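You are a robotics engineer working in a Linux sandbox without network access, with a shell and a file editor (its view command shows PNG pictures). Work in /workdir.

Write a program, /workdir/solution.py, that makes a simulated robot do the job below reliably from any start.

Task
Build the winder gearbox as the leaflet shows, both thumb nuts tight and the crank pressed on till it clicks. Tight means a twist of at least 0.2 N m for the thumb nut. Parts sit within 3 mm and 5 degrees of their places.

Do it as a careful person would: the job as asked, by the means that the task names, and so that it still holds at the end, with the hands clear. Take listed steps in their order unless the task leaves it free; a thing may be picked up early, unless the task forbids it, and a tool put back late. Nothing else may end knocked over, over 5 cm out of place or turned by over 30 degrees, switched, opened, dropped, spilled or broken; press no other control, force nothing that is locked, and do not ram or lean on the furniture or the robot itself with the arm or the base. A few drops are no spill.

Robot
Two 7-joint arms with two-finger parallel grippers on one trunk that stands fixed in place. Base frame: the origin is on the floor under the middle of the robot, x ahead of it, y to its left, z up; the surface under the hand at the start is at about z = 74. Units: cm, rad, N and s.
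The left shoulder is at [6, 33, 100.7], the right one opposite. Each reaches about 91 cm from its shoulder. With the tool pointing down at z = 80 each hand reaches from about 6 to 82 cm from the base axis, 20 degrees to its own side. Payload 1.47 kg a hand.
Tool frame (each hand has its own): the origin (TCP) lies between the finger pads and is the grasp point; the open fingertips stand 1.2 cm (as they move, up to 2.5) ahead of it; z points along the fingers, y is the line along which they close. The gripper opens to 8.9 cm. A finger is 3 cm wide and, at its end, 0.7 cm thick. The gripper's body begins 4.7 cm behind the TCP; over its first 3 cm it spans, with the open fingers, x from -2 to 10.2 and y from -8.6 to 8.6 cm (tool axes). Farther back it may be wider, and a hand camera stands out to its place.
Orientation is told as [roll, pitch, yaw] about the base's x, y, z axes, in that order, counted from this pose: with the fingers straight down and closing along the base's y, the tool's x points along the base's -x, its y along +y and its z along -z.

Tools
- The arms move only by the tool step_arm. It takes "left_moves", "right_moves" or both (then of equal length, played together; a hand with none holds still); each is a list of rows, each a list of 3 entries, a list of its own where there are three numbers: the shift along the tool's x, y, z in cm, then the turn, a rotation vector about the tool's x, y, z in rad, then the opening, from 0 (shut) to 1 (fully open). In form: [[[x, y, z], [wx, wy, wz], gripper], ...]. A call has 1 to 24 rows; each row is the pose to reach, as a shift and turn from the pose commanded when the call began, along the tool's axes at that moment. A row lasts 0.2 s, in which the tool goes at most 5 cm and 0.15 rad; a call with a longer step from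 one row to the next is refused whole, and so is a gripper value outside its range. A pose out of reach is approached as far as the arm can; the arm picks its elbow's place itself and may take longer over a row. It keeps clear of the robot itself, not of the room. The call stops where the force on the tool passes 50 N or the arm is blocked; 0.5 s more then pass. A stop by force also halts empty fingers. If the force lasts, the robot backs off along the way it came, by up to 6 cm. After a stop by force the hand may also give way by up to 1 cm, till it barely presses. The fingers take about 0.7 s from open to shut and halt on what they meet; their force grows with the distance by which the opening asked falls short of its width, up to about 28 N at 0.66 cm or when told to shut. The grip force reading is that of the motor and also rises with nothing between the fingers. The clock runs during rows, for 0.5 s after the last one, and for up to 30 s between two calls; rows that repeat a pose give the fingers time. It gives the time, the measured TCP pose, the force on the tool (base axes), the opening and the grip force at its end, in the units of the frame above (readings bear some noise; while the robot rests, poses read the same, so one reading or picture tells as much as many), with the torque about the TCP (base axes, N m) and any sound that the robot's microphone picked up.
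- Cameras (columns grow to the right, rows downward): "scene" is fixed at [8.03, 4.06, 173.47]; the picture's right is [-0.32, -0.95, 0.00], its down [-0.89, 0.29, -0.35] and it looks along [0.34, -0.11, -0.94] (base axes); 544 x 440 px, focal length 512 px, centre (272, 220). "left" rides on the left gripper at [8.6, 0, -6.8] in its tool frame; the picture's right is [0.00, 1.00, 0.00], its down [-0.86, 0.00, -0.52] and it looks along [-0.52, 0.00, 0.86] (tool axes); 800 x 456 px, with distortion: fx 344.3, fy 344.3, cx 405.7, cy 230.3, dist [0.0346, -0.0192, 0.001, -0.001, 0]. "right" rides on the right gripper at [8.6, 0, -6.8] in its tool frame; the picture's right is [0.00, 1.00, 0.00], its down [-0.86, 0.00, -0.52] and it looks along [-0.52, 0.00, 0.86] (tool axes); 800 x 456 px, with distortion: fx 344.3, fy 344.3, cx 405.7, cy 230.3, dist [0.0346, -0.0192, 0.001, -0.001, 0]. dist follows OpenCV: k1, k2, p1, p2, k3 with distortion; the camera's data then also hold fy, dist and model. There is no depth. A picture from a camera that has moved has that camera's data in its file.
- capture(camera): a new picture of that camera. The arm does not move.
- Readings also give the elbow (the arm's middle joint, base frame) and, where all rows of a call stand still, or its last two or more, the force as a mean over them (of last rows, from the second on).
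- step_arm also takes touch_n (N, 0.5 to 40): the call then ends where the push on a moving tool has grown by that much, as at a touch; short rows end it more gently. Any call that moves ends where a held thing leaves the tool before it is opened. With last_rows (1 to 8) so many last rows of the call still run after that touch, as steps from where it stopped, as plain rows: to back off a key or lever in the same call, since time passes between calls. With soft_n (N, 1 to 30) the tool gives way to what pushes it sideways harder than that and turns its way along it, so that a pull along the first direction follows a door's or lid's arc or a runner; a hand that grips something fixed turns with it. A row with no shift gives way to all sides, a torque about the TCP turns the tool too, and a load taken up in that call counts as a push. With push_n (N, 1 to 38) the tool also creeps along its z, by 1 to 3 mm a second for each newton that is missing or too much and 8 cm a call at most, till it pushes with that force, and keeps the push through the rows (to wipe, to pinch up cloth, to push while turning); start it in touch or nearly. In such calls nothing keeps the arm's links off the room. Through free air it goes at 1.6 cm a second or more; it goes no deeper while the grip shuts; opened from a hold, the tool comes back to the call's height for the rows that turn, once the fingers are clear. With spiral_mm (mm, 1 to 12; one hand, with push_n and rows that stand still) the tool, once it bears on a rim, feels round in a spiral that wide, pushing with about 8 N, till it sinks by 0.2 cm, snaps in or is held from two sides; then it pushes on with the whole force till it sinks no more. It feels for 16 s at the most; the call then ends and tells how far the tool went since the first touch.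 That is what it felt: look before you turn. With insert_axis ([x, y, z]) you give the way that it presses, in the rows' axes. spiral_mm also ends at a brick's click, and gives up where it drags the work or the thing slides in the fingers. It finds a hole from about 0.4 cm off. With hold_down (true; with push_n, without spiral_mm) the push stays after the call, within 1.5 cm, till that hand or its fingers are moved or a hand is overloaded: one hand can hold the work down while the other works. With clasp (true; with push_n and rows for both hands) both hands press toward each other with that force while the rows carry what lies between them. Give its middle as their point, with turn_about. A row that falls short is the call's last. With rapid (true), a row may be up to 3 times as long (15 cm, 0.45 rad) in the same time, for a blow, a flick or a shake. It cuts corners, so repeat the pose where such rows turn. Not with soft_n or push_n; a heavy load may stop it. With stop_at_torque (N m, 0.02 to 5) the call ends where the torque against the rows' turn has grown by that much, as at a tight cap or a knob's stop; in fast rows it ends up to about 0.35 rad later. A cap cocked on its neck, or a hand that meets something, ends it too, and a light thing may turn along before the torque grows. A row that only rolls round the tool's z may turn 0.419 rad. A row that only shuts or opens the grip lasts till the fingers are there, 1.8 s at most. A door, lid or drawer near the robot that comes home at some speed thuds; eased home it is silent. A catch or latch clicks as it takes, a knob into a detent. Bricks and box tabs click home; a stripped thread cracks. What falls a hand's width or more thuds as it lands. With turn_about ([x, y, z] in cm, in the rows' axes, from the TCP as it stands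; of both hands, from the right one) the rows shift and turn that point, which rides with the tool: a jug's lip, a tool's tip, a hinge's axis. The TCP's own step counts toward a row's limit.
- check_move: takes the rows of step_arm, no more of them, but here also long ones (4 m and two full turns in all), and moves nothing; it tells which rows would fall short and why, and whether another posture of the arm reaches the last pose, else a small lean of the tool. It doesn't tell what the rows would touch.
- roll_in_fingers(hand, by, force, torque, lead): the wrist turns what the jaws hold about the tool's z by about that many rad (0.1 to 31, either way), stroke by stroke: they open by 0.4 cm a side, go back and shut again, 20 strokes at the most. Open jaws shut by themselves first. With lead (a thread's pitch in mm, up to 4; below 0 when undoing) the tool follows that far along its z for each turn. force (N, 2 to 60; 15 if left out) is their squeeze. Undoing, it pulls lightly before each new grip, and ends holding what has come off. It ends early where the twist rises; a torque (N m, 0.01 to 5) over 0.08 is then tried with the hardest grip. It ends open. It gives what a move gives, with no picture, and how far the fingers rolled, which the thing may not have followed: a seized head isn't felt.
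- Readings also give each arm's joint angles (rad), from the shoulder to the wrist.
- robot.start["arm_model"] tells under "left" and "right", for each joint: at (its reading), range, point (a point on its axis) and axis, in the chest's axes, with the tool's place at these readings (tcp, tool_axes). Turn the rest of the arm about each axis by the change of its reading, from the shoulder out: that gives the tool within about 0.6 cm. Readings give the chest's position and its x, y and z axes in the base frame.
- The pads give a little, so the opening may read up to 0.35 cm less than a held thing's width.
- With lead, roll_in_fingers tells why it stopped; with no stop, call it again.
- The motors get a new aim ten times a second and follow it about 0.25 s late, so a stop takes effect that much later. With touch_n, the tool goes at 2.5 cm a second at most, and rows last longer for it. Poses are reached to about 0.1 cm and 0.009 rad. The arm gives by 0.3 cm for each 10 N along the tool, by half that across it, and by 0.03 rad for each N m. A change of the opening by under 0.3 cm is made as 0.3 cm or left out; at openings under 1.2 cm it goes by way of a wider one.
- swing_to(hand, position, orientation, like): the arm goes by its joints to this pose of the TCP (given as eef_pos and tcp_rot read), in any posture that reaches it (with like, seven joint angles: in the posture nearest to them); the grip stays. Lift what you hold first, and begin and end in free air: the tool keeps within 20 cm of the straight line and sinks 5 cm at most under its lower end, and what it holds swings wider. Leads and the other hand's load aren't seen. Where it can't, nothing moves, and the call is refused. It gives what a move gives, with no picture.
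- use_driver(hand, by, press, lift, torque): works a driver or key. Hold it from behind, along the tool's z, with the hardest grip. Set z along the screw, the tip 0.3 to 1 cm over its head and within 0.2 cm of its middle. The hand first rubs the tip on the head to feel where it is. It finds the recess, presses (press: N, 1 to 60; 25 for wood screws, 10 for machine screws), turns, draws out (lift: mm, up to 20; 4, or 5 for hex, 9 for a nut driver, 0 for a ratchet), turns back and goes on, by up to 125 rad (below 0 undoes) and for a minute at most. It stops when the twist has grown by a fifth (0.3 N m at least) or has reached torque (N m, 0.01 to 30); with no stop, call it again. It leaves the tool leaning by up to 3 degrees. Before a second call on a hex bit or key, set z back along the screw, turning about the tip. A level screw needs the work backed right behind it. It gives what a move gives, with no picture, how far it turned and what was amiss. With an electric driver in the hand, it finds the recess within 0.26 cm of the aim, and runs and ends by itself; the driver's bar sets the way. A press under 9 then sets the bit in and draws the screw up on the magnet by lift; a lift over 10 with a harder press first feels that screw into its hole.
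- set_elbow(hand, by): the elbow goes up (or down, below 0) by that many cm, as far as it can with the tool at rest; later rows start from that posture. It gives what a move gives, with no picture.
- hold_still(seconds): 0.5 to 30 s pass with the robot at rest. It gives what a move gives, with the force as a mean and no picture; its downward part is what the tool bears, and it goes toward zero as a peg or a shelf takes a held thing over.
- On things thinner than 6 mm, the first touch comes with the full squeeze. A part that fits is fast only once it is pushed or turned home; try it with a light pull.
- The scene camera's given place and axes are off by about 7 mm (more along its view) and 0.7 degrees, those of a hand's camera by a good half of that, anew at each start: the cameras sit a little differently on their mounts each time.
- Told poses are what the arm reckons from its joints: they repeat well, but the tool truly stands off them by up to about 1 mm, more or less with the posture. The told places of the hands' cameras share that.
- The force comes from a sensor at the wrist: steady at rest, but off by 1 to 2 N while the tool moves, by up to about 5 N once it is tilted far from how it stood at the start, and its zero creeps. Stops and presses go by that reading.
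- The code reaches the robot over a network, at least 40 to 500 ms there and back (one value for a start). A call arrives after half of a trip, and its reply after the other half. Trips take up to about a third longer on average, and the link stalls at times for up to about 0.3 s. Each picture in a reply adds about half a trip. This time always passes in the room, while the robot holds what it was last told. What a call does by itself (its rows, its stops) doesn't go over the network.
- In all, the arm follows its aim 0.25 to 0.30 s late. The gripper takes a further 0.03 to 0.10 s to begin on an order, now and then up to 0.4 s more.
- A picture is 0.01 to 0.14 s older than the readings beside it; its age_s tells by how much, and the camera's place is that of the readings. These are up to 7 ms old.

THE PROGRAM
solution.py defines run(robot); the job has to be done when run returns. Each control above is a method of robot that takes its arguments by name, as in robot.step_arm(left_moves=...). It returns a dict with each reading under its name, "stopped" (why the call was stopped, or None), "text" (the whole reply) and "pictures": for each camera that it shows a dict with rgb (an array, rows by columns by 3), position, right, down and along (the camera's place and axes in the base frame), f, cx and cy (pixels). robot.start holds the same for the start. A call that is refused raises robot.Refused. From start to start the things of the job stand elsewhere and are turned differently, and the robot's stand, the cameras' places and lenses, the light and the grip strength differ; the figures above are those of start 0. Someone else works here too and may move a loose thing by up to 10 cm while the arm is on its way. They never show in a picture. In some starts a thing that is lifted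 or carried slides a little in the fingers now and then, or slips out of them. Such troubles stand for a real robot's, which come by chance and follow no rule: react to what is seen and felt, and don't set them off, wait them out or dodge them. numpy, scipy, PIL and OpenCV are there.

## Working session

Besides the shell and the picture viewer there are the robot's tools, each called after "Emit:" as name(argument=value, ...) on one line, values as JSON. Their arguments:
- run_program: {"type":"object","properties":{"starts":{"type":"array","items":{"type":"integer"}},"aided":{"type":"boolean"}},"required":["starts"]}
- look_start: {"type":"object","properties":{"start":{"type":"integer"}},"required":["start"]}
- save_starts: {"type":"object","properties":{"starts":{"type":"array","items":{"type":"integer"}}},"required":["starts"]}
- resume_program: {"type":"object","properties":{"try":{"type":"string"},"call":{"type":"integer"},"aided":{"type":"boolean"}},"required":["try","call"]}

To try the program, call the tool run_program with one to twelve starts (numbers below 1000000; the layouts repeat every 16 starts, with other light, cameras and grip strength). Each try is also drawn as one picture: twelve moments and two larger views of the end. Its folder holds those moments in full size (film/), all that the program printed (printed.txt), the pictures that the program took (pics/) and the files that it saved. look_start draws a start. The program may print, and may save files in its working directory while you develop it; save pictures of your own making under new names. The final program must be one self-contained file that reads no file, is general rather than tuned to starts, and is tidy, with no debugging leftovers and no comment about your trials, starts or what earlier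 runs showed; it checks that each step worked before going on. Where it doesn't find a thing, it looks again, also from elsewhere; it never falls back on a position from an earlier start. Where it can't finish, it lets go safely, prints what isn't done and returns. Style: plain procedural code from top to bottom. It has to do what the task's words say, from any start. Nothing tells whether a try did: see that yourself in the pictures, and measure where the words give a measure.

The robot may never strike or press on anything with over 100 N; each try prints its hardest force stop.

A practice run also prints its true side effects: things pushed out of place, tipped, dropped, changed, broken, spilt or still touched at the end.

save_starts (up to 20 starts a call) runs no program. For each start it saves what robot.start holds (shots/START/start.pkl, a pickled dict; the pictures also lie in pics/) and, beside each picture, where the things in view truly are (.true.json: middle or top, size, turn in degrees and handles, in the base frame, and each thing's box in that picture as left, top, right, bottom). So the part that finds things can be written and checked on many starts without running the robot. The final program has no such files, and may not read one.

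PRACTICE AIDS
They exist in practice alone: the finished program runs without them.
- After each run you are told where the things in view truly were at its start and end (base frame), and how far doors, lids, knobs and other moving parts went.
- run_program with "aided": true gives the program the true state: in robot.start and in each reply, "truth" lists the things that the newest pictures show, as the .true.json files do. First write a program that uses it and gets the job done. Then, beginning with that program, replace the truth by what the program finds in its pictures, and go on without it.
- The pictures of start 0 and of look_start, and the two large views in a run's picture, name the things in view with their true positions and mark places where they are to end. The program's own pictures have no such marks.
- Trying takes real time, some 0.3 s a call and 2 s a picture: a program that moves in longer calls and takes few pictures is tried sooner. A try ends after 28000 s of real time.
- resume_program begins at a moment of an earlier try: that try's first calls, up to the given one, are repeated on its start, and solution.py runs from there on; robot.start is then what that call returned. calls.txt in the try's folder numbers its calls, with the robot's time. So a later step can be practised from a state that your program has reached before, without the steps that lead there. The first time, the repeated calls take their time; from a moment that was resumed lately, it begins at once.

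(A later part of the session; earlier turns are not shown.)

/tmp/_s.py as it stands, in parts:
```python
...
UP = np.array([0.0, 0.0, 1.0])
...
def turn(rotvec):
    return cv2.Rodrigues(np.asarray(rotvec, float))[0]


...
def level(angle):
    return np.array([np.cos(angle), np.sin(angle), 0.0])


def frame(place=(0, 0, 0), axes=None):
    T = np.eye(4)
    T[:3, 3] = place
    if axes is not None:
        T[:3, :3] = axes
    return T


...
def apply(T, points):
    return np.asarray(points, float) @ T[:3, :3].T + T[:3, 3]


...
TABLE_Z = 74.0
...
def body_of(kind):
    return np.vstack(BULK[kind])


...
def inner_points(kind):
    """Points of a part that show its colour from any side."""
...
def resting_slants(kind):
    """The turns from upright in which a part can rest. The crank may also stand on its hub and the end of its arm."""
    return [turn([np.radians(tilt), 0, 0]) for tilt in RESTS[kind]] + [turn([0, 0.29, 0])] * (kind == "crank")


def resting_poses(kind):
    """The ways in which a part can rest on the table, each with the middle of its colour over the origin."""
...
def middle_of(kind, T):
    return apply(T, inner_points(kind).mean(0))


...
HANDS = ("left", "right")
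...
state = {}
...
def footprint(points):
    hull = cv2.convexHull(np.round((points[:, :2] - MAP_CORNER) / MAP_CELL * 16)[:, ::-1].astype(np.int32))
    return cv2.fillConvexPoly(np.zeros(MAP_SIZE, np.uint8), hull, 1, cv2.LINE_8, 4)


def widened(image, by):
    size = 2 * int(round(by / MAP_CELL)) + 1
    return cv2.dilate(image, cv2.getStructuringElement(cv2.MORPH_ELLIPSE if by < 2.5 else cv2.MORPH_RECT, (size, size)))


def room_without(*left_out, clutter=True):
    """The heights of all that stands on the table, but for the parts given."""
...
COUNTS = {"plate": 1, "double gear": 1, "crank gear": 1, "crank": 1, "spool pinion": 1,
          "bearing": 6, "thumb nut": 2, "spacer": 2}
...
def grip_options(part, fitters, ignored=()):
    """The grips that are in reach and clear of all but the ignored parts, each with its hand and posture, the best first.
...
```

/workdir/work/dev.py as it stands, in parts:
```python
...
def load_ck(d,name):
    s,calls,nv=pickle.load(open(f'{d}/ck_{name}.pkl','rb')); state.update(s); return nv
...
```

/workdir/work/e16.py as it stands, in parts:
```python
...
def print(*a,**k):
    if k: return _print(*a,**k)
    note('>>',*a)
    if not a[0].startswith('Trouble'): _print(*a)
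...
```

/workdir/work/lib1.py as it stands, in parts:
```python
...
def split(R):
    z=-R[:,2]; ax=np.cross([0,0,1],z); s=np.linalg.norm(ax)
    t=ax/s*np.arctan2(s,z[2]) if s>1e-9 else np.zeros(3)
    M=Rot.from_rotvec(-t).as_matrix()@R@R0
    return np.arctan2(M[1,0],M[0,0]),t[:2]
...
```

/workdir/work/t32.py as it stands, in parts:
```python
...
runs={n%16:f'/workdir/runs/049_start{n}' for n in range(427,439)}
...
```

```bash
cd /workdir; cat src/70_fitting.py src/40_arm.py
```

```text
# ---------------------------------------------------------------------------------------------
# Fitting the parts
# ---------------------------------------------------------------------------------------------

SHAFTS = (SEAT_PITCH, 0.0, -SEAT_PITCH)
SHAFT_TOPS = (7.45, 7.45, 9.3)
# The leaflet's steps: the part, its place (along the base and up), and the height at which it first meets others.
STEPS = ([("bearing", x, 1.5, BLOCK_TOP) for x in SHAFTS] + [(gear, x, 1.4, 2.6) for gear, x in zip(GEARS, SHAFTS)]
         + [("spacer", side * STUD_PITCH, BLOCK_TOP, STUD_TOP) for side in (1, -1)] + [("plate", 0.0, 6.0, STUD_TOP)]
         + [("bearing", x, 6.4, top) for x, top in zip(SHAFTS, SHAFT_TOPS)]
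         + [("thumb nut", side * STUD_PITCH, 6.9, STUD_TOP) for side in (1, -1)] + [("crank", -SEAT_PITCH, 8.0, 9.3)])
# How far below its place a part is aimed, the slack in that, and the twist by which it is worked in.
WORKING_IN = {"gear": (0.3, 0.68, 0.15), "spacer": (0.3, 0.55, 0), "plate": (0.3, 0.5, 0.012), "crank": (0.1, 0.55, 0)}
# Where a fitted part is felt: its height there, the opening of the fingers, and the force that presses it home.
TOPS = {"bearing": (0.8, 1.45, 5), "plate": (0.9, 2.6, 5), "thumb nut": (1.2, 1.2, 0), "crank": (1.98, 0, 0),
        **{gear: (height_of(gear), 0, 0) for gear in GEARS}}
NUT_TORQUE, NUT_LEAD = 0.3, 1.25


def move_base(change):
    state["base"] = change @ state["base"]
    for hand in HANDS:
        state["base by"][hand] = change @ state["base by"][hand]
    for part in state["parts"]:
        if part["placed"]:
            part["pose"] = change @ part["pose"]


def base_in_view(hand, view, guess):
    """Fits the base from a guess at its pose and notes where it stands. Tells whether it was found."""
    old = state["base by"][hand]
    blockers = [(guess @ inverse(old) @ p["pose"], BULK[p["kind"]]) for p in state["parts"] if p["placed"]]
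    if hand in state["held"]:
        blockers.append((view["tool"] @ state["held"][hand]["pose"], BULK[state["held"][hand]["part"]["kind"]]))
    T, share, count = fit_pose([view], "base", guess, (0.2, 0.2, 0, 0, 0, 0.01), (10, 5, 2, 2), blockers=blockers)
    if share > 0.55 and count > 40:
        move_base(T @ inverse(old))
    return share > 0.55 and count > 40


def find_base(hand):
    """Looks for the base from elsewhere; it stands loose and may have slid."""
    for distance in (18, 24):
        for view in look_around(hand, apply(state["base"], [0, DOT_SIDE, BLOCK_TOP]), 2, distance, 6.0):
            if any(base_in_view(hand, view, guess) for guess in [state["base by"][hand]] + base_guesses(view)):
                return
    raise Trouble("the base is not to be seen")


def bring_beside(hand, place):
    """Carries the held part to where the camera sees both it and the base. Returns the tool's rough pose at the place."""
    kind = state["held"][hand]["part"]["kind"]
    goals, postures = fitting_poses(hand, kind, place)
    if len(goals) == 0:
        state["held"][hand]["sequel"] = "put down"
        raise Trouble(f"the {hand} hand does not reach the place of the {kind}")
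    cameras = (inverse(state["base"]) @ goals @ CAMERA)[:, 0]
    k = np.argmin(np.abs(cameras) + 0.1 * np.abs(postures - joints(hand)).max(1))
    above = shifted(goal_for(hand, state["base by"][hand] @ frame(place), goals[k]), UP * (ABOVE_ALL - place[2]))
    beside = shifted(above, -state["base"][:3, 1] * (10.5 if kind == "plate" else 7.0))
    park(OTHER[hand])
    travel(hand, beside, follow(hand, follow(hand, postures[k], above)[0], beside)[0][0])
    return goals[k]


def bring_over(hand, place, entry):
    """Carries the held part to just above the height at which it enters, lined up by a picture.
    Returns the tool's pose with the part in its place."""
    for looked_around in (False, True):
        rough = bring_beside(hand, place)
        view = look(hand)
        if not see_held(hand, view):
            raise Trouble(f"the {state['held'][hand]['part']['kind']} does not sit in the fingers as it should")
        if base_in_view(hand, view, state["base by"][hand]) or looked_around:
            break
        find_base(hand)
    goal = goal_for(hand, state["base by"][hand] @ frame(place), rough)
    glide(hand, shifted(goal, UP * (ABOVE_ALL - place[2])))
    lower(hand, goal[2, 3] + entry - place[2] + 0.35, 0.45)
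    return goal


def held_axis(hand):
    return apply(state["aim"][hand], state["held"][hand]["pose"][:3, 3] if hand in state["held"] else np.zeros(3))


def wiggle(hand, radius, twist, force):
    """Presses down lightly while the hand goes twice round a small circle and twists to and fro."""
    start, axis = state["aim"][hand], held_axis(hand)
    sizes = np.minimum(np.minimum(np.arange(1, 25) / 4, np.arange(23, -1, -1) / 2), 1)
    play(hand, [shifted(turned(start, turn(UP * twist * size * np.sin(0.4 * k)), axis), radius * size * level(0.62 * k))
                for k, size in enumerate(sizes)], push_n=force)


def work_in(hand, z, slack, twist):
    """Lowers the held part till the TCP is within slack of height z, and works it in where it meets a rim."""
    for radius, force in ((0.14, 3), (0.24, 3), (0.34, 4), (0.15, 6), (None, 7)):
        if lower(hand, z, force=force) < slack:
            return
        if radius:
            wiggle(hand, radius, twist, force + 0.5)
            if tool(hand)[2, 3] - z < slack:
                return
    raise Trouble(f"the {state['held'][hand]['part']['kind']} does not go in")


def hop_in(hand, z, slack):
    """Lowers the held part at its aim and then at places round it, lifting it in between, till the TCP gets within
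    slack of height z. A shaft that stands loose would follow a part that slides on it."""
    aim = state["aim"][hand]
    rings = [radius * level(2 * np.pi * k / count) for radius, count in ((0.16, 6), (0.32, 10)) for k in range(count)]
    for by in [0 * UP] + rings:
        if by.any():
            rise(hand, 0.2)
            glide(hand, shifted(aim, by + UP * (state["aim"][hand] - aim)[2, 3]))
        if lower(hand, z, force=2.5) < slack:
            return
    raise Trouble(f"the {state['held'][hand]['part']['kind']} does not go in")


def start_nut(hand, z):
    """Sets the held nut on its stud and gives it the first turn. One that slides down to height z is the wrong way up."""
    if lower(hand, z, 0.06, 2.5) > 0.2:
        wiggle(hand, 0.1, 0, 3)
    if tool(hand)[2, 3] - z < 0.2:
        held, over = state["held"][hand], frame((0, 0, 1.2), turn([np.pi, 0, 0]))
        held.update(pose=held["pose"] @ over, lays=[over[:3, :3]], sequel="put down")
        raise Trouble("the thumb nut does not take the thread this way up")
    start, axis = state["aim"][hand], held_axis(hand)
    play(hand, [turned(start, turn(-UP * 0.108 * k), axis) for k in range(1, 25)], push_n=4)


def insert(hand, kind, place, entry):
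    """Sets the held part into its place and lets go of it."""
    z = bring_over(hand, place, entry)[2, 3]
    state["heard"] = ""
    if kind == "bearing":
        hop_in(hand, z + 0.3, 0.35)
    elif kind == "thumb nut":
        start_nut(hand, z)
    else:
        deeper, slack, twist = WORKING_IN.get(kind, WORKING_IN["gear"])
        work_in(hand, z - deeper, slack, twist)
    return let_go(hand, state["base"] @ frame(place + UP * max(tool(hand)[2, 3] - z, 0)))


def go_over(hand, x, z):
    """Stands the tool upright and takes it, at its height, over a point of the base. Returns that point's height."""
    point = apply(state["base by"][hand], (x, 0, z))
    glide(hand, frame(np.append(point[:2], state["aim"][hand][2, 3]), tool_axes(yaw_and_lean(state["aim"][hand][:3, :3])[0])))
    return point[2]


def feel_top(hand, x, top, width, force=0):
    """Sets the fingertips, so far apart, on a fitted part and presses it home if it stands high.
    Returns how much higher it is than it should be."""
    rise(hand, max(0.0, TABLE_Z + top + 1.2 + fingertip(width) - state["aim"][hand][2, 3]))
    set_fingers(hand, width)
    z = go_over(hand, x, top + fingertip(width))
    lower(hand, z + 0.7, 0.45)
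    lower(hand, z - 0.7, force=3)
    for radius in (0.15, 0.3, 0.45):
        if force and tool(hand)[2, 3] - z > 0.12:
            wiggle(hand, radius, 0, force)
    return tool(hand)[2, 3] - z


def roll(hand):
    """Turns the nut between the fingers, stroke by stroke. Tells whether the twist reached the torque.
    The elbow sinks where the wrist comes to its stop; then the open fingers turn back and it is raised again."""
    elbow = reading(hand, "elbow")[2]
    call("roll_in_fingers", hand, state["aim"][hand], hand=hand, by=31, force=15, torque=NUT_TORQUE, lead=NUT_LEAD)
    tight = "rose to the torque" in state["now"]["text"]
    state["aim"][hand], state["asked"][hand] = tool(hand), opening(hand)
    if reading(hand, "elbow")[2] < elbow - 6:
        glide(hand, state["aim"][hand] @ frame(axes=turn([0, 0, -2.2])))
        raise_elbow(hand, elbow - reading(hand, "elbow")[2])
        state["aim"][hand] = tool(hand)
    return tight


def tighten(hand, part, x):
    """Runs a nut down its stud. Tells whether it took the torque."""
    width, tips = TOP_GRIPS["thumb nut"]
    set_fingers(hand, width + PLAY)
    lower(hand, go_over(hand, x, part["pose"][2, 3] - TABLE_Z + 0.2 + tips + fingertip(width)), 0.3)
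    return any(roll(hand) for _ in range(3))


def clicked():
    return "snap" in state["heard"] or "click" in state["heard"]


def finish(hand, part, place):
    """Presses or turns home a part that has been set into its place, and feels whether it is at its height."""
    kind, x, z = part["kind"], place[0], place[2]
    home = kind != "thumb nut" or tighten(hand, part, x)
    off = 0.0 if kind == "spacer" else feel_top(hand, x, z + TOPS[kind][0], *TOPS[kind][1:])
    if kind == "crank":
        for force in (30, 38):
            if not clicked() and abs(off) < 0.6:
                rest(hand, 14, push_n=force)
                rest(hand, 10, push_n=1.5)
        home, off = clicked(), 0.0 if clicked() else off
    low, high = (-0.5, 0.3) if kind in GEARS else (-0.3, 0.2)
    part["placed"] = bool(home and low < off < high)
    part["pose"] = state["base"] @ frame(place + UP * max(off, 0) * (not part["placed"]))
    if not part["placed"]:
        raise Trouble(f"the {kind} is not home, and {off:.1f} cm off its height")


# ---------------------------------------------------------------------------------------------
# The job
# ---------------------------------------------------------------------------------------------

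def draw_back():
    """Takes each hand up and out of whatever it is in, an empty one first."""
    for hand in sorted(HANDS, key=lambda h: h in state["held"]):
        for _ in range(2):
            try:
                close = tool(hand)[2, 3] < TABLE_Z + ABOVE_ALL or np.linalg.norm((tool("left") - tool("right"))[:3, 3]) < 12
                if hand not in state["held"] and close and tool(hand)[2, 2] > -0.98:
                    glide(hand, backed(state["aim"][hand], 7), 1.0)
                lowest = apply(state["aim"][hand], np.vstack([gripper_points(opening(hand)), load_of(hand)]))[:, 2].min()
                if lowest < TABLE_Z + ABOVE_ALL - 0.3:
                    rise(hand, TABLE_Z + ABOVE_ALL - lowest)
                break
            except Trouble as trouble:
                print(f"While drawing back: {trouble}.")


def attempt(action, times):
    """Runs an action till it works; after the last failure its trouble is passed on."""
    for left in reversed(range(times)):
        try:
            return action()
        except Trouble as trouble:
            print(f"Trouble: {trouble}.")
            if left == 0:
                raise
        finally:
            draw_back()


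def install(kind, x, z, entry):
    """One of the leaflet's steps. A part that is in its place but not home is worked at again before it is taken out."""
    place = np.array([x, 0.0, z])
    fitters = [hand for hand in HANDS if len(fitting_poses(hand, kind, place)[0])]
    if not fitters:
        raise Trouble(f"no hand reaches the place of the {kind}")
    if kind in TOPS and not state["held"]:
        search(kind)
        for part in loose_parts(kind):
            T = inverse(state["base"]) @ part["pose"]
            if part["retries"] < 2 and np.linalg.norm(T[:3, 3] - place) < 0.7 and abs(T[2, 2]) > 0.95:
                hand = fitters[part["retries"] % len(fitters)]
                goals, postures = fitting_poses(hand, kind, place)
                part["retries"] += 1
                park(OTHER[hand])
                travel(hand, backed(goals[0], ABOVE_ALL - z), postures[0])
                return finish(hand, part, place)
    hand = fetch(kind, fitters)
    finish(hand, insert(hand, kind, place, entry), place)


def withdraw(hand):
    if hand in state["held"]:
        put_down(hand, [])
    park(hand)


def run(robot):
    begin(robot)
    left = list(STEPS)
    try:
        attempt(survey, 3)
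        while left:
            attempt(lambda: install(*left[0]), 12)
            left.pop(0)
    except Trouble:
        print("Not fitted: " + ", ".join(step[0] for step in left) + ".")
    else:
        print("The gearbox is built: both thumb nuts are tight and the crank has clicked.")
    for hand in HANDS:
        try:
            attempt(lambda: withdraw(hand), 3)
        except Trouble:
            print(f"The {hand} hand could not be cleared.")
# ---------------------------------------------------------------------------------------------
# The arms' kinematics. Postures come in batches: one row of seven joint angles each.
# ---------------------------------------------------------------------------------------------

HANDS = ("left", "right")
OTHER = {"left": "right", "right": "left"}
SIDE = {"left": 1.0, "right": -1.0}
state = {}


def load_arms(start):
    state["arms"] = {}
    for hand in HANDS:
        told, chest = start["arm_model"][hand], np.array(start["chest position"])
        axes = np.array([unit(a) for a in told["axis"]])
        state["arms"][hand] = {
            "at": np.array(told["at"]), "range": np.array(told["range"]).T, "axes": axes,
            "points": np.array(told["point"]) + chest, "skews": np.array([np.cross(np.eye(3), a) for a in axes]),
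            "tool": frame(told["tcp"] + chest, Rotation.from_matrix(np.array(told["tool_axes"]).T).as_matrix())}


def shoulder(hand):
    return state["arms"][hand]["points"][0]


def forward(hand, postures):
    """The joints' axes and points, and the tool's pose, for each posture."""
    arm = state["arms"][hand]
    change = np.atleast_2d(postures) - arm["at"]
    R, t = np.tile(np.eye(3), (len(change), 1, 1)), np.zeros((len(change), 3))
    axes, points = [], []
    for axis, point, K, angle in zip(arm["axes"], arm["points"], arm["skews"], change.T[:, :, None, None]):
        axes.append(R @ axis)
        points.append(R @ point + t)
        R = R @ (np.eye(3) + np.sin(angle) * K + (1 - np.cos(angle)) * (K @ K))
        t = points[-1] - R @ point
    tools = np.tile(np.eye(4), (len(change), 1, 1))
    tools[:, :3, :3], tools[:, :3, 3] = R @ arm["tool"][:3, :3], R @ arm["tool"][:3, 3] + t
    return np.stack(axes, 1), np.stack(points, 1), tools


def solve(hand, goals, postures, swivels=None, rounds=25):
    """Postures near the given ones that reach the goals, and which of them do. A swivel is the slope
    of the elbow's axis: 0 with the elbow upright, above 0 with the elbow leaning to the right."""
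    low, high = state["arms"][hand]["range"]
    goals, q = np.reshape(goals, (-1, 4, 4)), np.array(np.atleast_2d(postures), float)
    for _ in range(rounds):
        axes, points, tools = forward(hand, q)
        twist = Rotation.from_matrix(goals[:, :3, :3] @ tools[:, :3, :3].transpose(0, 2, 1)).as_rotvec()
        miss = np.c_[(goals[:, :3, 3] - tools[:, :3, 3]) / 30, twist]
        J = np.concatenate([np.cross(axes, tools[:, None, :3, 3] - points) / 30, axes], 2)
        if swivels is not None:
            miss = np.c_[miss, swivels - axes[:, 3, 2]]
            J = np.concatenate([J, np.cross(axes, axes[:, 3:4])[:, :, 2:] * (np.arange(7) < 3)[:, None]], 2)
        if np.abs(miss).max() < 1e-4:
            break
        step = (J @ np.linalg.solve(J.transpose(0, 2, 1) @ J + 1e-3 * np.eye(J.shape[2]), miss[:, :, None]))[:, :, 0]
        q += step / np.maximum(np.abs(step).max(1, keepdims=True) / 0.4, 1)
        q[:, 3] = np.maximum(q[:, 3], 0.3)
    q[:, 6] = wrap(q[:, 6])
    inside = ((q > low + 0.08) & (q < high - 0.08)).all(1) & (q[:, 3] > 0.62)
    return q, inside & (np.abs(miss).max(1) < 2e-3)


def follow(hand, postures, goals):
    """The postures in which the arm arrives when its tool goes straight to the goals, its joints moving least."""
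    starts, goals = forward(hand, postures)[2], np.reshape(goals, (-1, 4, 4))
    twists = Rotation.from_matrix(goals[:, :3, :3] @ starts[:, :3, :3].transpose(0, 2, 1)).as_rotvec()
    for share in np.arange(1, 6) / 5:
        between = starts + share * (goals - starts)
        between[:, :3, :3] = Rotation.from_rotvec(share * twists).as_matrix() @ starts[:, :3, :3]
        postures, reached = solve(hand, between, postures, None, 6)
    return postures, reached


def postures_for(hand, goals, swivels):
    """Elbow-up postures for the goals, and which of the goals can be reached."""
    goals = np.reshape(goals, (-1, 4, 4))
    arm = goals[:, :3, 3] - 17 * goals[:, :3, 2] - shoulder(hand)
    way = np.arctan2(arm[:, 1], arm[:, 0])
    far = np.clip((np.hypot(arm[:, 0], arm[:, 1]) - 40) / 30, -0.6, 1)
    upright = np.einsum("nij,nj->ni", np.array([turn_between(-z, UP) for z in goals[:, :3, 2]]), goals[:, :3, 0])
    spin = wrap(np.arctan2(upright[:, 1], upright[:, 0]) - way)
    guess = np.c_[-SIDE[hand] * way, 0.1 + 0.8 * far, 0 * way, 2.3 - 1.2 * far, 0 * way, 0.9 + 0 * way, SIDE[hand] * spin]
    q, _ = solve(hand, goals, guess, np.zeros(len(goals)), 12)
    return solve(hand, goals, q, np.broadcast_to(swivels, len(goals)))
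```

```bash
cd /workdir; cat src/35_finding.py; cat work/t31.py work/t32.py work/dev.py work/e9.py work/e11.py work/rs.sh work/final.sh work/build.sh
```

```text
# ---------------------------------------------------------------------------------------------
# Finding the base and the parts in pictures
# ---------------------------------------------------------------------------------------------

# The tilts (degrees, about its x) in which each part can rest, and the area (cm2) that its colour covers.
RESTS = {"bearing": (0,), "thumb nut": (0,), "spacer": (0, 90), "spool pinion": (0, 103), "double gear": (0, 31, 118),
         "crank gear": (0, 50, 116), "plate": (0,), "crank": (90, -90)}
AREAS = {"bearing": (0.6, 4), "thumb nut": (2, 11), "spacer": (1.2, 11), "spool pinion": (3, 16), "double gear": (8, 34),
         "crank gear": (8, 36), "plate": (25, 130), "crank": (3, 16)}


def patch_map(view, colour):
    """Like colour_map; white counts where it stands out from its surroundings."""
    if colour != "white":
        return colour_map(view, colour)
    if "white patches" not in view["maps"]:
        size = int(3.2 * view["lens"][0, 0] / max(view["pose"][2, 3] - TABLE_Z - 4, 8)) | 1
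        raised = cv2.morphologyEx(colour_map(view, colour), cv2.MORPH_TOPHAT, np.ones((size, size), np.uint8))
        view["maps"]["white patches"] = ramp(raised, 0.2, 0.5) * ramp(view["maps"]["hsv"][1], 0.36, 0.22)
    return view["maps"]["white patches"]


def patches(view, colour, z, least, most):
    """The middles (pixels) of the patches of a colour that would cover such an area at height z."""
    mask = ((patch_map(view, colour) > 0.5) & (hidden_mask(view) == 0)).astype(np.uint8)
    _, _, stats, middles = cv2.connectedComponentsWithStats(cv2.morphologyEx(mask, cv2.MORPH_CLOSE, np.ones((3, 3), np.uint8)))
    if len(middles) < 2:
        return np.zeros((0, 2))
    d = rays(view, middles[1:])
    depth = (z - view["pose"][2, 3]) / np.minimum(d[:, 2], -1e-3)
    area = stats[1:, cv2.CC_STAT_AREA] * (depth / view["lens"][0, 0]) ** 2 / np.linalg.norm(d, axis=1)
    return middles[1:][(area > least) & (area < most) & (stats[1:, cv2.CC_STAT_AREA] >= 6)]


def base_guesses(view):
    """Poses of the base that would explain three coloured dots in a row."""
    z = TABLE_Z + DOT_TOP
    dots = [patches(view, colour, z, 0.2, 1.3) for colour in DOTS]
    if min(map(len, dots)) == 0:
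        return []
    first, middle, last = [on_plane(view, pixels, z) for pixels in dots]
    rows = [(a, b, c) for a in first for b in middle if np.linalg.norm(a - b) < 1.2 * SEAT_PITCH for c in last
            if abs(np.linalg.norm(c - a) - 2 * SEAT_PITCH) < 0.5 and np.linalg.norm((a + c) / 2 - b) < 0.25]
    return [frame(b, turn(UP * heading(c - a))) @ frame((0, -DOT_SIDE, -DOT_TOP)) for a, b, c in rows]


def spot_base(view):
    """The bare base's pose in one view, or None."""
    best, least = None, 0.55
    for guess in base_guesses(view):
        T, share, count = fit_pose([view], "base", guess, (0.3, 0.3, 0.4, 0.01, 0.01, 0.03), (5, 3, 2))
        if share > least and count > 50:
            best, least = T, share
    return best


def calibrate(views):
    """How one hand's camera really sits on its mount, and the base's pose as that hand finds it."""
    sightings = [(view, T) for view, T in zip(views, map(spot_base, views)) if T is not None]
    if len(sightings) < 3:
        return None
    first, x = sightings[-1][1], np.zeros(9)
    doubt = np.array([0.5] * 3 + [0.006] * 3 + [2, 2, 0.1])

    def poses(x):
        return (frame(x[:3], turn(x[3:6])),
                frame((first[0, 3] + x[6], first[1, 3] + x[7], TABLE_Z), turn(UP * (heading(first[:, 0]) + x[8]))))

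    def misses(x, matches):
        (correction, base), result = poses(x), [3 * x / doubt]
        for (view, _), (points, normals, edges, found) in zip(sightings, matches):
            pixels = project(dict(view, pose=view["told"] @ correction), apply(base, points))
            result.append(((pixels - edges) * normals).sum(1)[found])
        return np.concatenate(result)

    matches = [match_outline(view, "base", T, hidden_mask(view), 2) for view, T in sightings]
    return poses(least_squares(misses, x, loss="soft_l1", x_scale=doubt, args=(matches,)).x)


def inner_points(kind):
    """Points of a part that show its colour from any side."""
    if kind in DISCS:
        return circle(0.87, PIECES[kind][0][:, 2].max(), count=12)
    if kind == "spacer":
        return np.vstack([circle(0.62, 4.0, count=8)] + [circle(0.35, z, count=3) for z in (0.5, 1.5, 2.5, 3.2)])
    pieces = BULK[kind][:2] if kind == "crank" else BULK[kind]
    points = np.vstack([p - 0.25 * np.clip((p - p.mean(0)) / (np.ptp(p, axis=0) / 2), -1, 1) for p in pieces])
    return np.vstack([points[::7]] + [(p[::31] + p.mean(0)) / 2 for p in pieces])


def resting_slants(kind):
    """The turns from upright in which a part can rest. The crank may also stand on its hub and the end of its arm."""
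    return [turn([np.radians(tilt), 0, 0]) for tilt in RESTS[kind]] + [turn([0, 0.29, 0])] * (kind == "crank")


def resting_poses(kind):
    """The ways in which a part can rest on the table, each with the middle of its colour over the origin."""
    poses = []
    for slant in resting_slants(kind):
        for yaw in np.arange(24) * np.pi / 12 if slant[2, 2] < 1 or kind == "plate" else [0.0]:
            R = turn(UP * yaw) @ slant
            middle = R @ inner_points(kind).mean(0)
            poses.append(frame((-middle[0], -middle[1], TABLE_Z - (body_of(kind) @ R[2]).min()), R))
    return np.array(poses)


def middle_of(kind, T):
    return apply(T, inner_points(kind).mean(0))


def settled(kind, T):
    """The pose in which a part that is about at T would rest on the table."""
    spin = turn(UP * (heading(T[2, :2]) - np.pi / 2) * (kind not in ("plate", "crank")))
    ups = [spin @ up for up in [slant[2] for slant in resting_slants(kind)] + [level(np.pi / 2), -UP] * (kind in DISCS)]
    T = turned(T, turn_between(T[:3, :3] @ max(ups, key=lambda up: up @ T[2, :3]), UP), middle_of(kind, T))
    return shifted(T, UP * (TABLE_Z - apply(T, body_of(kind))[:, 2].min()))


def rests_flat(kind, T):
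    """Whether a pose is a plain one on a level support."""
    if kind == "crank":
        return np.abs(T[2, [0, 2]]).max() < 0.1
    if kind in GEARS + ("spacer",) and T[2, 2] > 0.999999:
        return True
    return kind not in GEARS and np.abs(settled(kind, T) - T).max() < 0.01


def fit_part(views, kind, T, *manner):
    """Like fit_pose, trying teeth in every phase, which the pose that it returns leaves out."""
    if kind not in TEETH:
        return fit_pose(views, kind, T, *manner)[:2]
    fits = [fit_pose(views, kind, T @ frame(axes=turn(UP * phase)), *manner)
            for phase in np.arange(0, 2 * np.pi / TEETH[kind] - 0.01, np.pi / 24)]
    best, share, _ = max(fits, key=lambda fit: fit[1])
    return frame(best[:3, 3], turn_between(T[:3, 2], best[:3, 2]) @ T[:3, :3]), share


def refine(views, kind, T, slack=1.0):
    """Fits a resting part closely, flat on the table unless it clearly leans on something.
    Returns its pose and the share of its outline that fits."""
    spin, flat = 0.2 * (kind not in ("bearing", "spacer")), rests_flat(kind, T)
    if not flat:
        doubt, axes = (slack, slack, slack, 0.15, 0.15, spin), None
    elif kind != "crank" and abs(T[2, 2]) < 0.5:
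        doubt, axes = (slack, slack, 0, 0, 0, 0.2), np.eye(3)
    else:
        lean, height = 0.06 * (kind == "crank"), 0.15 * (kind in GEARS + ("crank", "spacer"))
        doubt, axes = (slack, slack, height, lean, lean, spin), turn(UP * heading(T[:3, 0]))
    reaches = (16, 8, 8, 4, 2, 2) if kind == "plate" else (8, 4, 2, 2)
    T, share = fit_part(views, kind, T, doubt, reaches, axes, middle_of(kind, T))
    resting = settled(kind, T)
    if not flat and rests_flat(kind, resting) and np.abs(resting - T).max() < 1.0:
        resting, fitting = refine(views, kind, resting, slack)
        if fitting > share - 0.04:
            return resting, fitting
    return T, share


def table_guesses(views, kind):
    """Poses on the table in which a part would explain a patch of its colour."""
    rests = resting_poses(kind)
    heights = rests[:, 2, :3] @ inner_points(kind).mean(0) + rests[:, 2, 3]
    guesses = [np.zeros((0, 4, 4))]
    for view in views:
        for pixel in patches(view, COLOUR[kind], heights.mean(), *AREAS[kind]):
            eye, d = view["pose"][:3, 3], rays(view, pixel)[0]
            poses = rests.copy()
            poses[:, :2, 3] += (eye + d * (heights[:, None] - eye[2]) / d[2])[:, :2]
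            guesses.append(poses)
    return np.concatenate(guesses)


def stray_guesses(views, kind):
    """Poses at any slant, where the lines of sight to patches of the part's colour meet."""
    least, most = AREAS[kind]
    lines = [(view["pose"][:3, 3], unit(rays(view, pixel)[0])) for view in views
             for pixel in patches(view, COLOUR[kind], TABLE_Z + 2, 0.4 * least, 2 * most)]
    crossings = []
    for (a, u), (b, v) in itertools.combinations(lines, 2):
        if u @ v < 0.97 and np.linalg.norm(a - b) > 1:
            s, t = np.linalg.solve([[1, -u @ v], [u @ v, -1]], [(b - a) @ u, (b - a) @ v])
            crossings.append((np.linalg.norm(a + s * u - b - t * v), (a + s * u + b + t * v) / 2))
    middles = []
    for gap, point in sorted(crossings, key=lambda crossing: crossing[0]):
        if gap < 0.25 * np.sqrt(most) and 0 < point[2] - TABLE_Z < 11 and all(np.linalg.norm(point - m) > 0.3 for m in middles):
            middles.append(point)
    tilts = np.arange({"plate": 3, "bearing": 7, "thumb nut": 7, "spacer": 7}.get(kind, 13)) * np.pi / 12
    spins = np.arange({"plate": 12, "crank": 24}.get(kind, 1)) * np.pi / 12
    slants = [turn(tilt * level(way)) for tilt in tilts for way in np.arange(0, 6.28, np.pi / 12 / max(np.sin(tilt), 0.01))]
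    poses = np.array([frame(axes=slant @ turn(UP * spin)) @ frame(-inner_points(kind).mean(0))
                      for slant in slants for spin in spins])
    guesses = (np.array([frame(m) for m in middles[:30000 // len(poses)]]).reshape(-1, 1, 4, 4) @ poses).reshape(-1, 4, 4)
    return guesses[(guesses[:, 2, :3] @ body_of(kind)[::5].T).min(1) + guesses[:, 2, 3] > TABLE_Z - 0.6]


def spacer_guesses(views, base):
    """Poses on the base, which is much of a spacer's colour, in which a spacer's rim and sides would run along edges."""
    rests = resting_poses("spacer")[:13]
    places = np.array([(x, y, BLOCK_TOP if abs(x) < 9.4 and abs(y) < 2.2 else SOLE_TOP)
                       for x in np.arange(-11, 11.1, 0.25) for y in np.arange(-4.5, 4.6, 0.25)])
    poses = np.concatenate([base @ frame(place - TABLE_Z * UP) @ rests for place in places])
    axes, contrast = poses[:, None, :3, 2], np.zeros(len(poses))
    for view in views:
        sight = poses[:, None, :3, 3] + 2 * axes - view["pose"][:3, 3]
        across = np.cross(axes, sight)
        across /= np.linalg.norm(across, axis=2, keepdims=True)
        radial = circle(1, 0, count=8) @ poses[:, :3, :3].transpose(0, 2, 1)
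        outward = np.concatenate([radial] + [across, -across] * 4, 1)
        heights = np.c_[np.repeat(4.0 * ((sight * axes).sum(2) < 0), 8, 1), np.tile(np.arange(8) * 0.45 + 0.4, (len(poses), 1))]
        inner, outer = [project(view, poses[:, None, :3, 3] + heights[..., None] * axes + radius * outward)
                        for radius in (0.62, 0.98)]
        bright = colour_map(view, "bright")
        step = np.abs(sample(bright, inner) - sample(bright, outer)) * sample(patch_map(view, "white"), inner)
        contrast += (ramp(step, 0.03, 0.2) * in_picture(view, inner)).mean(1)
    return poses[np.argsort(-contrast)[:25]]


def best_fits(views, kind, guesses, count):
    """Fits the guesses that match the part's colour best, at so many places. Returns (score, pose), the best first."""
    if len(guesses) == 0:
        return []
    points = inner_points(kind) @ guesses[:, :3, :3].transpose(0, 2, 1) + guesses[:, None, :3, 3]
    middles, hits, sights = points.mean(1), [], []
    for view in views:
        pixels = project(view, points)
        near = 25 / np.maximum(np.linalg.norm(middles - view["pose"][:3, 3], axis=1), 25)
        seen = near[:, None] * in_picture(view, pixels) * (sample(hidden_mask(view), pixels) == 0)
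        hits.append((seen * sample(patch_map(view, COLOUR[kind]), pixels)).mean(1))
        sights.append(seen.mean(1))
    match, found = np.sum(hits, 0) / (np.sum(sights, 0) + 0.1), []
    while match.max() > 0.3 and len(found) < count:
        here = np.linalg.norm(middles - middles[match.argmax()], axis=1) < (6 if kind == "plate" else 2.2)
        best_views = [views[k] for k in np.argsort([-hit[match.argmax()] for hit in hits])[:4]]
        untried, fits = match * here, []
        while untried.max() > 0.3 and len(fits) < 6 and max([0] + [fit[0] for fit in fits]) < 0.85:
            upright = untried * (guesses[:, 2, 2] > 0.999)
            k = np.argmax(upright if upright.max() > 0.7 * untried.max() else untried)
            T, share = refine(best_views, kind, guesses[k])
            if 0.2 < share < 0.6:
                T, share = max((T, share), refine(best_views, kind, T), key=lambda fit: fit[1])
            sunk = apply(T, body_of(kind))[:, 2].min() < TABLE_Z - 0.35
            fits.append((0.0 if sunk else np.sqrt(share * match[k]), T))
            untried[np.linalg.norm(points - points[k], axis=2).max(1) < 0.9] = 0
            untried[np.abs(guesses[:, :3, :3] - guesses[k, :3, :3]).max((1, 2)) < 0.1] = 0
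        found.append(max(fits, key=lambda fit: fit[0]))
        match[here] = 0
    return sorted(found, key=lambda fit: -fit[0])
exec(open('/workdir/work/t30.py').read())
load_ck('/workdir/runs/051_start445','4')
part=loose_parts('double gear')[0]; part['pose']=None
vs=[pic_view('050_start445',k,2.3) for k in (186,189,191)]
c=candidates(vs,'double gear',1,True)
for s,T in c: print(s,T[:3,3],T[:3,2])
T=part['pose']=c[0][1]
state['now']={h+'_joint angles':state['parked'][h] for h in HANDS}
print(len(grip_options(part,HANDS)))
room=room_without(part,clutter=False)
G=[g for g in top_grips('double gear',T) if g['tool'][2,2]<-0.55]
goals=np.array([g['tool'] for g in G])
cl=tools_clear(room,goals,gripper_points(2.3),0.25,0.05)
q,f=pick_postures(room,'left',goals)
print(len(G),cl.sum(),f.sum(),(cl&f).sum())
for g,a,b in zip(G,cl,f):
    if g['tool'][0,2]>0.0: print(g['tool'][:3,3],g['tool'][:3,2],g['tool'][:3,0],a,b, np.linalg.norm(g['tool'][:3,3]-17*g['tool'][:3,2]-shoulder('left')).round(1))
pickle.dump(T,open('/tmp/T445.pkl','wb'))
exec(open('/workdir/work/dev.py').read())
import re
runs={n%16:f'/workdir/runs/049_start{n}' for n in range(427,439)}
runs.update({n%16:f'/workdir/runs/042_start{n}' for n in (423,424,425,426)})
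if __name__=='__main__':
  ims=[]
  for L in range(16):
    load_ck(runs[L],'12'); front=MAP_X[state['table']].min()
    log=open(runs[L]+'/log.txt').read()
    print(L,'base',state['base'][:2,3].round(1),'front',front,'wall',state['wall'],'spots',free_spots(3.4)[:3,:2].tolist(), [m for m in re.findall(r'HAND OVER.*?swin \w \[([^\]]*)\].*?swin \w \[([^\]]*)\]',log,re.S)][:3])
    im=np.zeros(MAP_SIZE+(3,),np.uint8); im[state['table']]=60; im[state['bare']]=(40,110,40); im[state['clutter']>0]=(0,120,200); im[state['tall']>0]=(200,200,200)
    load_ck(runs[L],'0')
    for p in state['parts']: im[footprint(apply(p['pose'],body_of(p['kind'])))>0]=(255,0,255)
    im[footprint(apply(state['base'],SOLE))>0]=(255,128,0)
    im=cv2.resize(im[::-1,::-1],(336,264),interpolation=cv2.INTER_AREA); cv2.putText(im,str(L),(2,14),0,0.5,(0,255,255)); ims.append(im)
  grid(ims,4)
import glob,pickle,json,time
for _f in sorted(glob.glob('/workdir/src/*.py')): exec(compile(open(_f).read(),_f,'exec'),globals())
np.set_printoptions(precision=3,suppress=True,linewidth=200)
def corr(c): return frame(c[:3],turn(c[3:]))
def pkl_view(f,hand,c):
    d=pickle.load(open(f,'rb')); l=d['last']
    tool=frame(l[hand+'_eef_pos'],Rotation.from_euler('xyz',l[hand+'_tcp_rot']).as_matrix()@FINGERS_DOWN)
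    return make_view(d['pic'],corr(c),1,tool,l[hand+'_grip_width'])
def overlay(view,items,size=260,zoom=3,centre=None,blockers=()):
    hid=hidden_mask(view,blockers); ms=[match_outline(view,k,T,hid,2)+[T] for k,T in items]
    if centre is None: 
        k,T=items[0]; centre=project(view,apply(T,np.vstack(PIECES[k]).mean(0) if k in PIECES else np.zeros(3)))
    o=np.array(centre)-size/2
    M=np.array([[zoom,0,-o[0]*zoom],[0,zoom,-o[1]*zoom]])
    im=cv2.warpAffine((view['rgb'][:,:,::-1]**0.8*255).astype(np.uint8),M,(int(size*zoom),int(size*zoom)),flags=cv2.INTER_CUBIC)
    for pts,n,e,f,T in ms:
        px=project(view,apply(T,pts)); ok=f&(np.abs(((px-e)*n).sum(1))<1)
        for p,k in zip(px,ok): cv2.circle(im,tuple(((p-o)*zoom*8).astype(int)),6,(0,255,0) if k else (255,0,255),-1,cv2.LINE_AA,3)
    return im
def grid(ims,cols,name='/workdir/work/m.png'):
    ims=list(ims)
    while len(ims)%cols: ims.append(ims[0]*0)
    cv2.imwrite(name,np.vstack([np.hstack(ims[k:k+cols]) for k in range(0,len(ims),cols)]))
def survey_views(d):
    return {h:[make_view(p,np.eye(4),1,T,w) for hh,p,T,w in pickle.load(open(d+'/survey.pkl','rb')) if hh==h] for h in HANDS}
NAMES={'ball bearing':'bearing','spacer tube':'spacer','bearing plate':'plate'}
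def truth(n):
    out=[]
    for f in glob.glob(f'/workdir/shots/{n%16}/pics/*.true.json'):
        d=json.load(open(f))
        for t in (d if isinstance(d,list) else d['things']):
            k=NAMES.get(t['name'],t['name'])
            if 'centre' in t and not any(k==o[0] and np.linalg.norm(o[1]-t['centre'])<0.3 for o in out): out.append((k,np.array(t['centre']),t.get('tilt'),t.get('yaw')))
    return out
def box_centre(k,T):
    P=np.vstack(BULK[k]); return apply(T,(P.min(0)+P.max(0))/2)
def load_view(d,k,C=None,B=None):
    hand,p,c,b,T,w=pickle.load(open(f'{d}/v{k:03d}.pkl','rb')); p['rgb']=cv2.imdecode(p['rgb'],1)
    v=make_view(p,c if C is None else C[hand],b if B is None else B[hand],T,w); v['hand']=hand; v['id']=k; return v
def load_ck(d,name):
    s,calls,nv=pickle.load(open(f'{d}/ck_{name}.pkl','rb')); state.update(s); return nv
def all_views(d):
    n=load_ck(d,'survey'); return [load_view(d,k,state['correction'],state['balance']) for k in range(1,n+1)]
RESUME=None; LAST=15
_run, _install, _begin, _survey, ALL = run, install, begin, survey, list(STEPS)
SEEN=set()
def install(*step):
    k=ALL.index(step)
    if k not in SEEN: SEEN.add(k); checkpoint(str(k))
    return _install(*step)
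def survey():
    if not RESUME: _survey(); tell_parts()
def begin(robot):
    if RESUME: restore(robot,'/workdir/runs/%s/ck_%d.pkl'%RESUME); state.setdefault('heard','')
    else: _begin(robot)
_print=print
def print(*a,**k):
    if k: return _print(*a,**k)
    note('>>',*a)
    if not a[0].startswith('Trouble'): _print(*a)
def run(robot):
    STEPS[:]=ALL[RESUME[1] if RESUME else 0:LAST]
    try: _run(Spy(robot)); checkpoint('end'); note('CPU',_time.process_time())
    except Exception: note(traceback.format_exc()); _print('CRASH')
RESUME=None; LAST=15
_run, _install, _begin, _survey, ALL = run, install, begin, survey, list(STEPS)
SEEN=set()
def install(*step):
    k=ALL.index(step)
    if k not in SEEN: SEEN.add(k); checkpoint(str(k))
    return _install(*step)
def survey():
    if not RESUME: _survey(); tell_parts()
def begin(robot):
    if RESUME: restore(robot,'/workdir/runs/%s/ck_%d.pkl'%RESUME); state.setdefault('heard','')
    else: _begin(robot)
_print=print
def print(*a,**k):
    if k: return _print(*a,**k)
    note('>>',*a)
    if not a[0].startswith('Trouble'): _print(*a)
def run(robot):
    STEPS[:]=ALL[RESUME[1] if RESUME else 0:LAST]
    try: _run(Spy(robot)); checkpoint('end'); note('CPU',_time.process_time())
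    except Exception: note(traceback.format_exc()); _print('CRASH')
# development only: lets parts go on the way, to practise finding them again
DROPPED={}; RNG=[]
def chance():
    if not RNG: RNG.append(np.random.default_rng(int(np.abs(state['robot'].start['pictures']['scene']['rgb'].astype(int)).sum())%100000+SALT))
    return RNG[0]
SALT=0; P_DROP=0.75; P_LATE=0.12
def plan_drop():
    k=max(SEEN) if SEEN else -1
    if k not in DROPPED: u=chance().uniform(); DROPPED[k]='late' if u<P_LATE else 'swing' if u<P_DROP else None
    return k
def let_slip(hand,poses):
    note('DEV DROP',state['held'][hand]['part']['kind'],tool(hand)[:3,3])
    state['asked'][hand]=opening(hand)+1.0; play(hand,poses); set_fingers(hand,0)
    raise Trouble('dev drop did not let go')
_swing,_glide=swing,glide
def swing(hand,goal,posture,halvings=3):
    if len(state['held'])==1 and hand in state['held'] and DROPPED[plan_drop()]=='swing':
        DROPPED[plan_drop()]=None; q=joints(hand); qs=q+np.linspace(chance().uniform(0.05,0.9),1,200)[:,None]*(posture-q); Ts=forward(hand,qs)[2]
        _swing(hand,Ts[0],qs[0]); rows=[Ts[0]]
        for T in Ts:
            if len(rows)<3 and (np.linalg.norm((T-rows[-1])[:3,3])>3 or np.linalg.norm(rotvec_of(T[:3,:3].T@rows[-1][:3,:3]))>0.12): rows.append(T)
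        let_slip(hand,rows[1:] or rows)
    return _swing(hand,goal,posture,halvings)
def glide(hand,goal,pace=3.0,**g):
    if hand in state['held'] and len(state['held'])==1 and DROPPED[plan_drop()]=='late' and np.linalg.norm((goal-state['aim'][hand])[:2,3])>5:
        DROPPED[plan_drop()]=None; a=state['aim'][hand]; f=chance().uniform(0.1,0.8); _glide(hand,shifted(a,f*(goal-a)[:3,3]))
        let_slip(hand,[shifted(a,min(1,f+0.3)*(goal-a)[:3,3])])
    return _glide(hand,goal,pace,**g)
#!/bin/bash
# rs.sh script run step last : build for a resume and tell the call number
cd /workdir; sed -i "1s/.*/RESUME=('$2',$3); LAST=$4/" work/$1.py; [ "$2" = none ] && sed -i "1s/.*/RESUME=None; LAST=$4/" work/$1.py; work/build.sh $1; [ "$2" = none ] || grep "CHECKPOINT $3 " runs/$2/log.txt
#!/bin/bash
cd /workdir; python - <<'PY'
import glob
parts=[open(f).read().strip('\n') for f in sorted(glob.glob('src/*.py'))]
open('solution.py','w').write('\n\n\n'.join(parts)+'\n')
PY
python -c "import ast;ast.parse(open('solution.py').read())"; wc solution.py
#!/bin/bash
cd /workdir; for f in src/*.py; do cat $f; echo; echo; done > /tmp/_s.py; cat /tmp/_s.py work/wrap.py work/$1.py > solution.py; python3 -c "import ast;ast.parse(open('/workdir/solution.py').read())"
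```

```bash
cd /workdir; nproc; free -g | head -2; cat > work/t33.py <<'EOF'
exec(open('/workdir/work/t32.py').read().split("if __name__")[0])
import sys,multiprocessing as mp
def job(a):
    L,seed=a
    load_ck(runs[L],'0'); state['now']={h+'_joint angles':state['parked'][h] for h in HANDS}
    rng=np.random.default_rng(seed); out=[]
    for part in state['parts']:
        kind,T0=part['kind'],part['pose']
        for rep in range(1 if kind=='bearing' else 2):
            for _ in range(50):
                rests=resting_poses(kind); 
                sl=resting_slants(kind); s=rng.integers(len(sl))
                R=turn(UP*rng.uniform(0,6.283))@sl[s]
                m=middle_of(kind,T0)+level(rng.uniform(0,6.283))*10*rng.uniform()**0.3
                mid=R@inner_points(kind).mean(0)
                T=frame((m[0]-mid[0],m[1]-mid[1],TABLE_Z-(body_of(kind)@R[2]).min()),R)
                fp=widened(footprint(apply(T,body_of(kind))),0.7)>0
                if (state['table'][fp]).all() and (room_without(part)[0][fp]==0).all(): break
            else: continue
            part['pose']=T; t=time.process_time()
            o=grip_options(part,HANDS)
            out.append((L,kind,s,T,len(o),o[0]['sequel'] if o else None,time.process_time()-t))
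            part['pose']=T0
    return out
if __name__=='__main__':
    with mp.Pool(int(sys.argv[1])) as p: res=sum(p.map(job,[(L,1000*k+L) for L in range(16) for k in range(int(sys.argv[2]))],1),[])
    pickle.dump(res,open('/tmp/reach.pkl','wb'))
    for kind in COUNTS:
        for s in range(3):
            r=[x for x in res if x[1]==kind and x[2]==s]
            if r: print(kind,s,len(r),'none',sum(x[4]==0 for x in r),'max cpu %.1f'%max(x[6] for x in r))
    for x in res:
        if x[4]==0: print(x[0],x[1],x[2],x[3][:3,3].round(1),x[3][:3,2].round(2))
EOF
time OMP_NUM_THREADS=1 OPENBLAS_NUM_THREADS=1 python work/t33.py $(nproc) 2
```

```text
2
               total        used        free      shared  buff/cache   available
Mem:               3           0           3           0           0           3
plate 0 64 none 0 max cpu 1.0
double gear 0 20 none 0 max cpu 2.0
double gear 1 28 none 0 max cpu 2.3
double gear 2 16 none 0 max cpu 0.4
crank gear 0 21 none 0 max cpu 2.0
crank gear 1 20 none 2 max cpu 2.4
crank gear 2 23 none 2 max cpu 1.5
crank 0 21 none 0 max cpu 2.6
crank 1 21 none 0 max cpu 4.1
crank 2 22 none 0 max cpu 1.1
spool pinion 0 41 none 1 max cpu 2.6
spool pinion 1 22 none 2 max cpu 2.0
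bearing 0 192 none 2 max cpu 2.9
thumb nut 0 128 none 0 max cpu 2.6
spacer 0 69 none 0 max cpu 2.7
spacer 1 59 none 1 max cpu 2.7
6 spool pinion 0 [94.1 16.7 74. ] [0. 0. 1.]
6 spool pinion 1 [94.9 24.6 75.8] [-0.45  0.86 -0.22]
6 spool pinion 1 [90.2 25.4 75.8] [ 0.89  0.4  -0.22]
7 crank gear 2 [83.5 21.9 77.9] [ 0.25 -0.86 -0.44]
7 bearing 0 [ 97.  -40.1  74. ] [0. 0. 1.]
11 crank gear 2 [92.5 27.4 77.9] [ 0.22 -0.87 -0.44]
11 crank gear 1 [93.6 23.1 74.4] [ 0.65 -0.4   0.64]
12 crank gear 1 [71.4 18.8 74.4] [ 0.76 -0.04  0.64]
13 bearing 0 [ 76.6 -40.3  74. ] [0. 0. 1.]
15 spacer 1 [87.7 21.2 74.8] [ 0.85 -0.52  0.  ]
real	4m5.162s
user	7m46.939s
sys	0m7.327s
```

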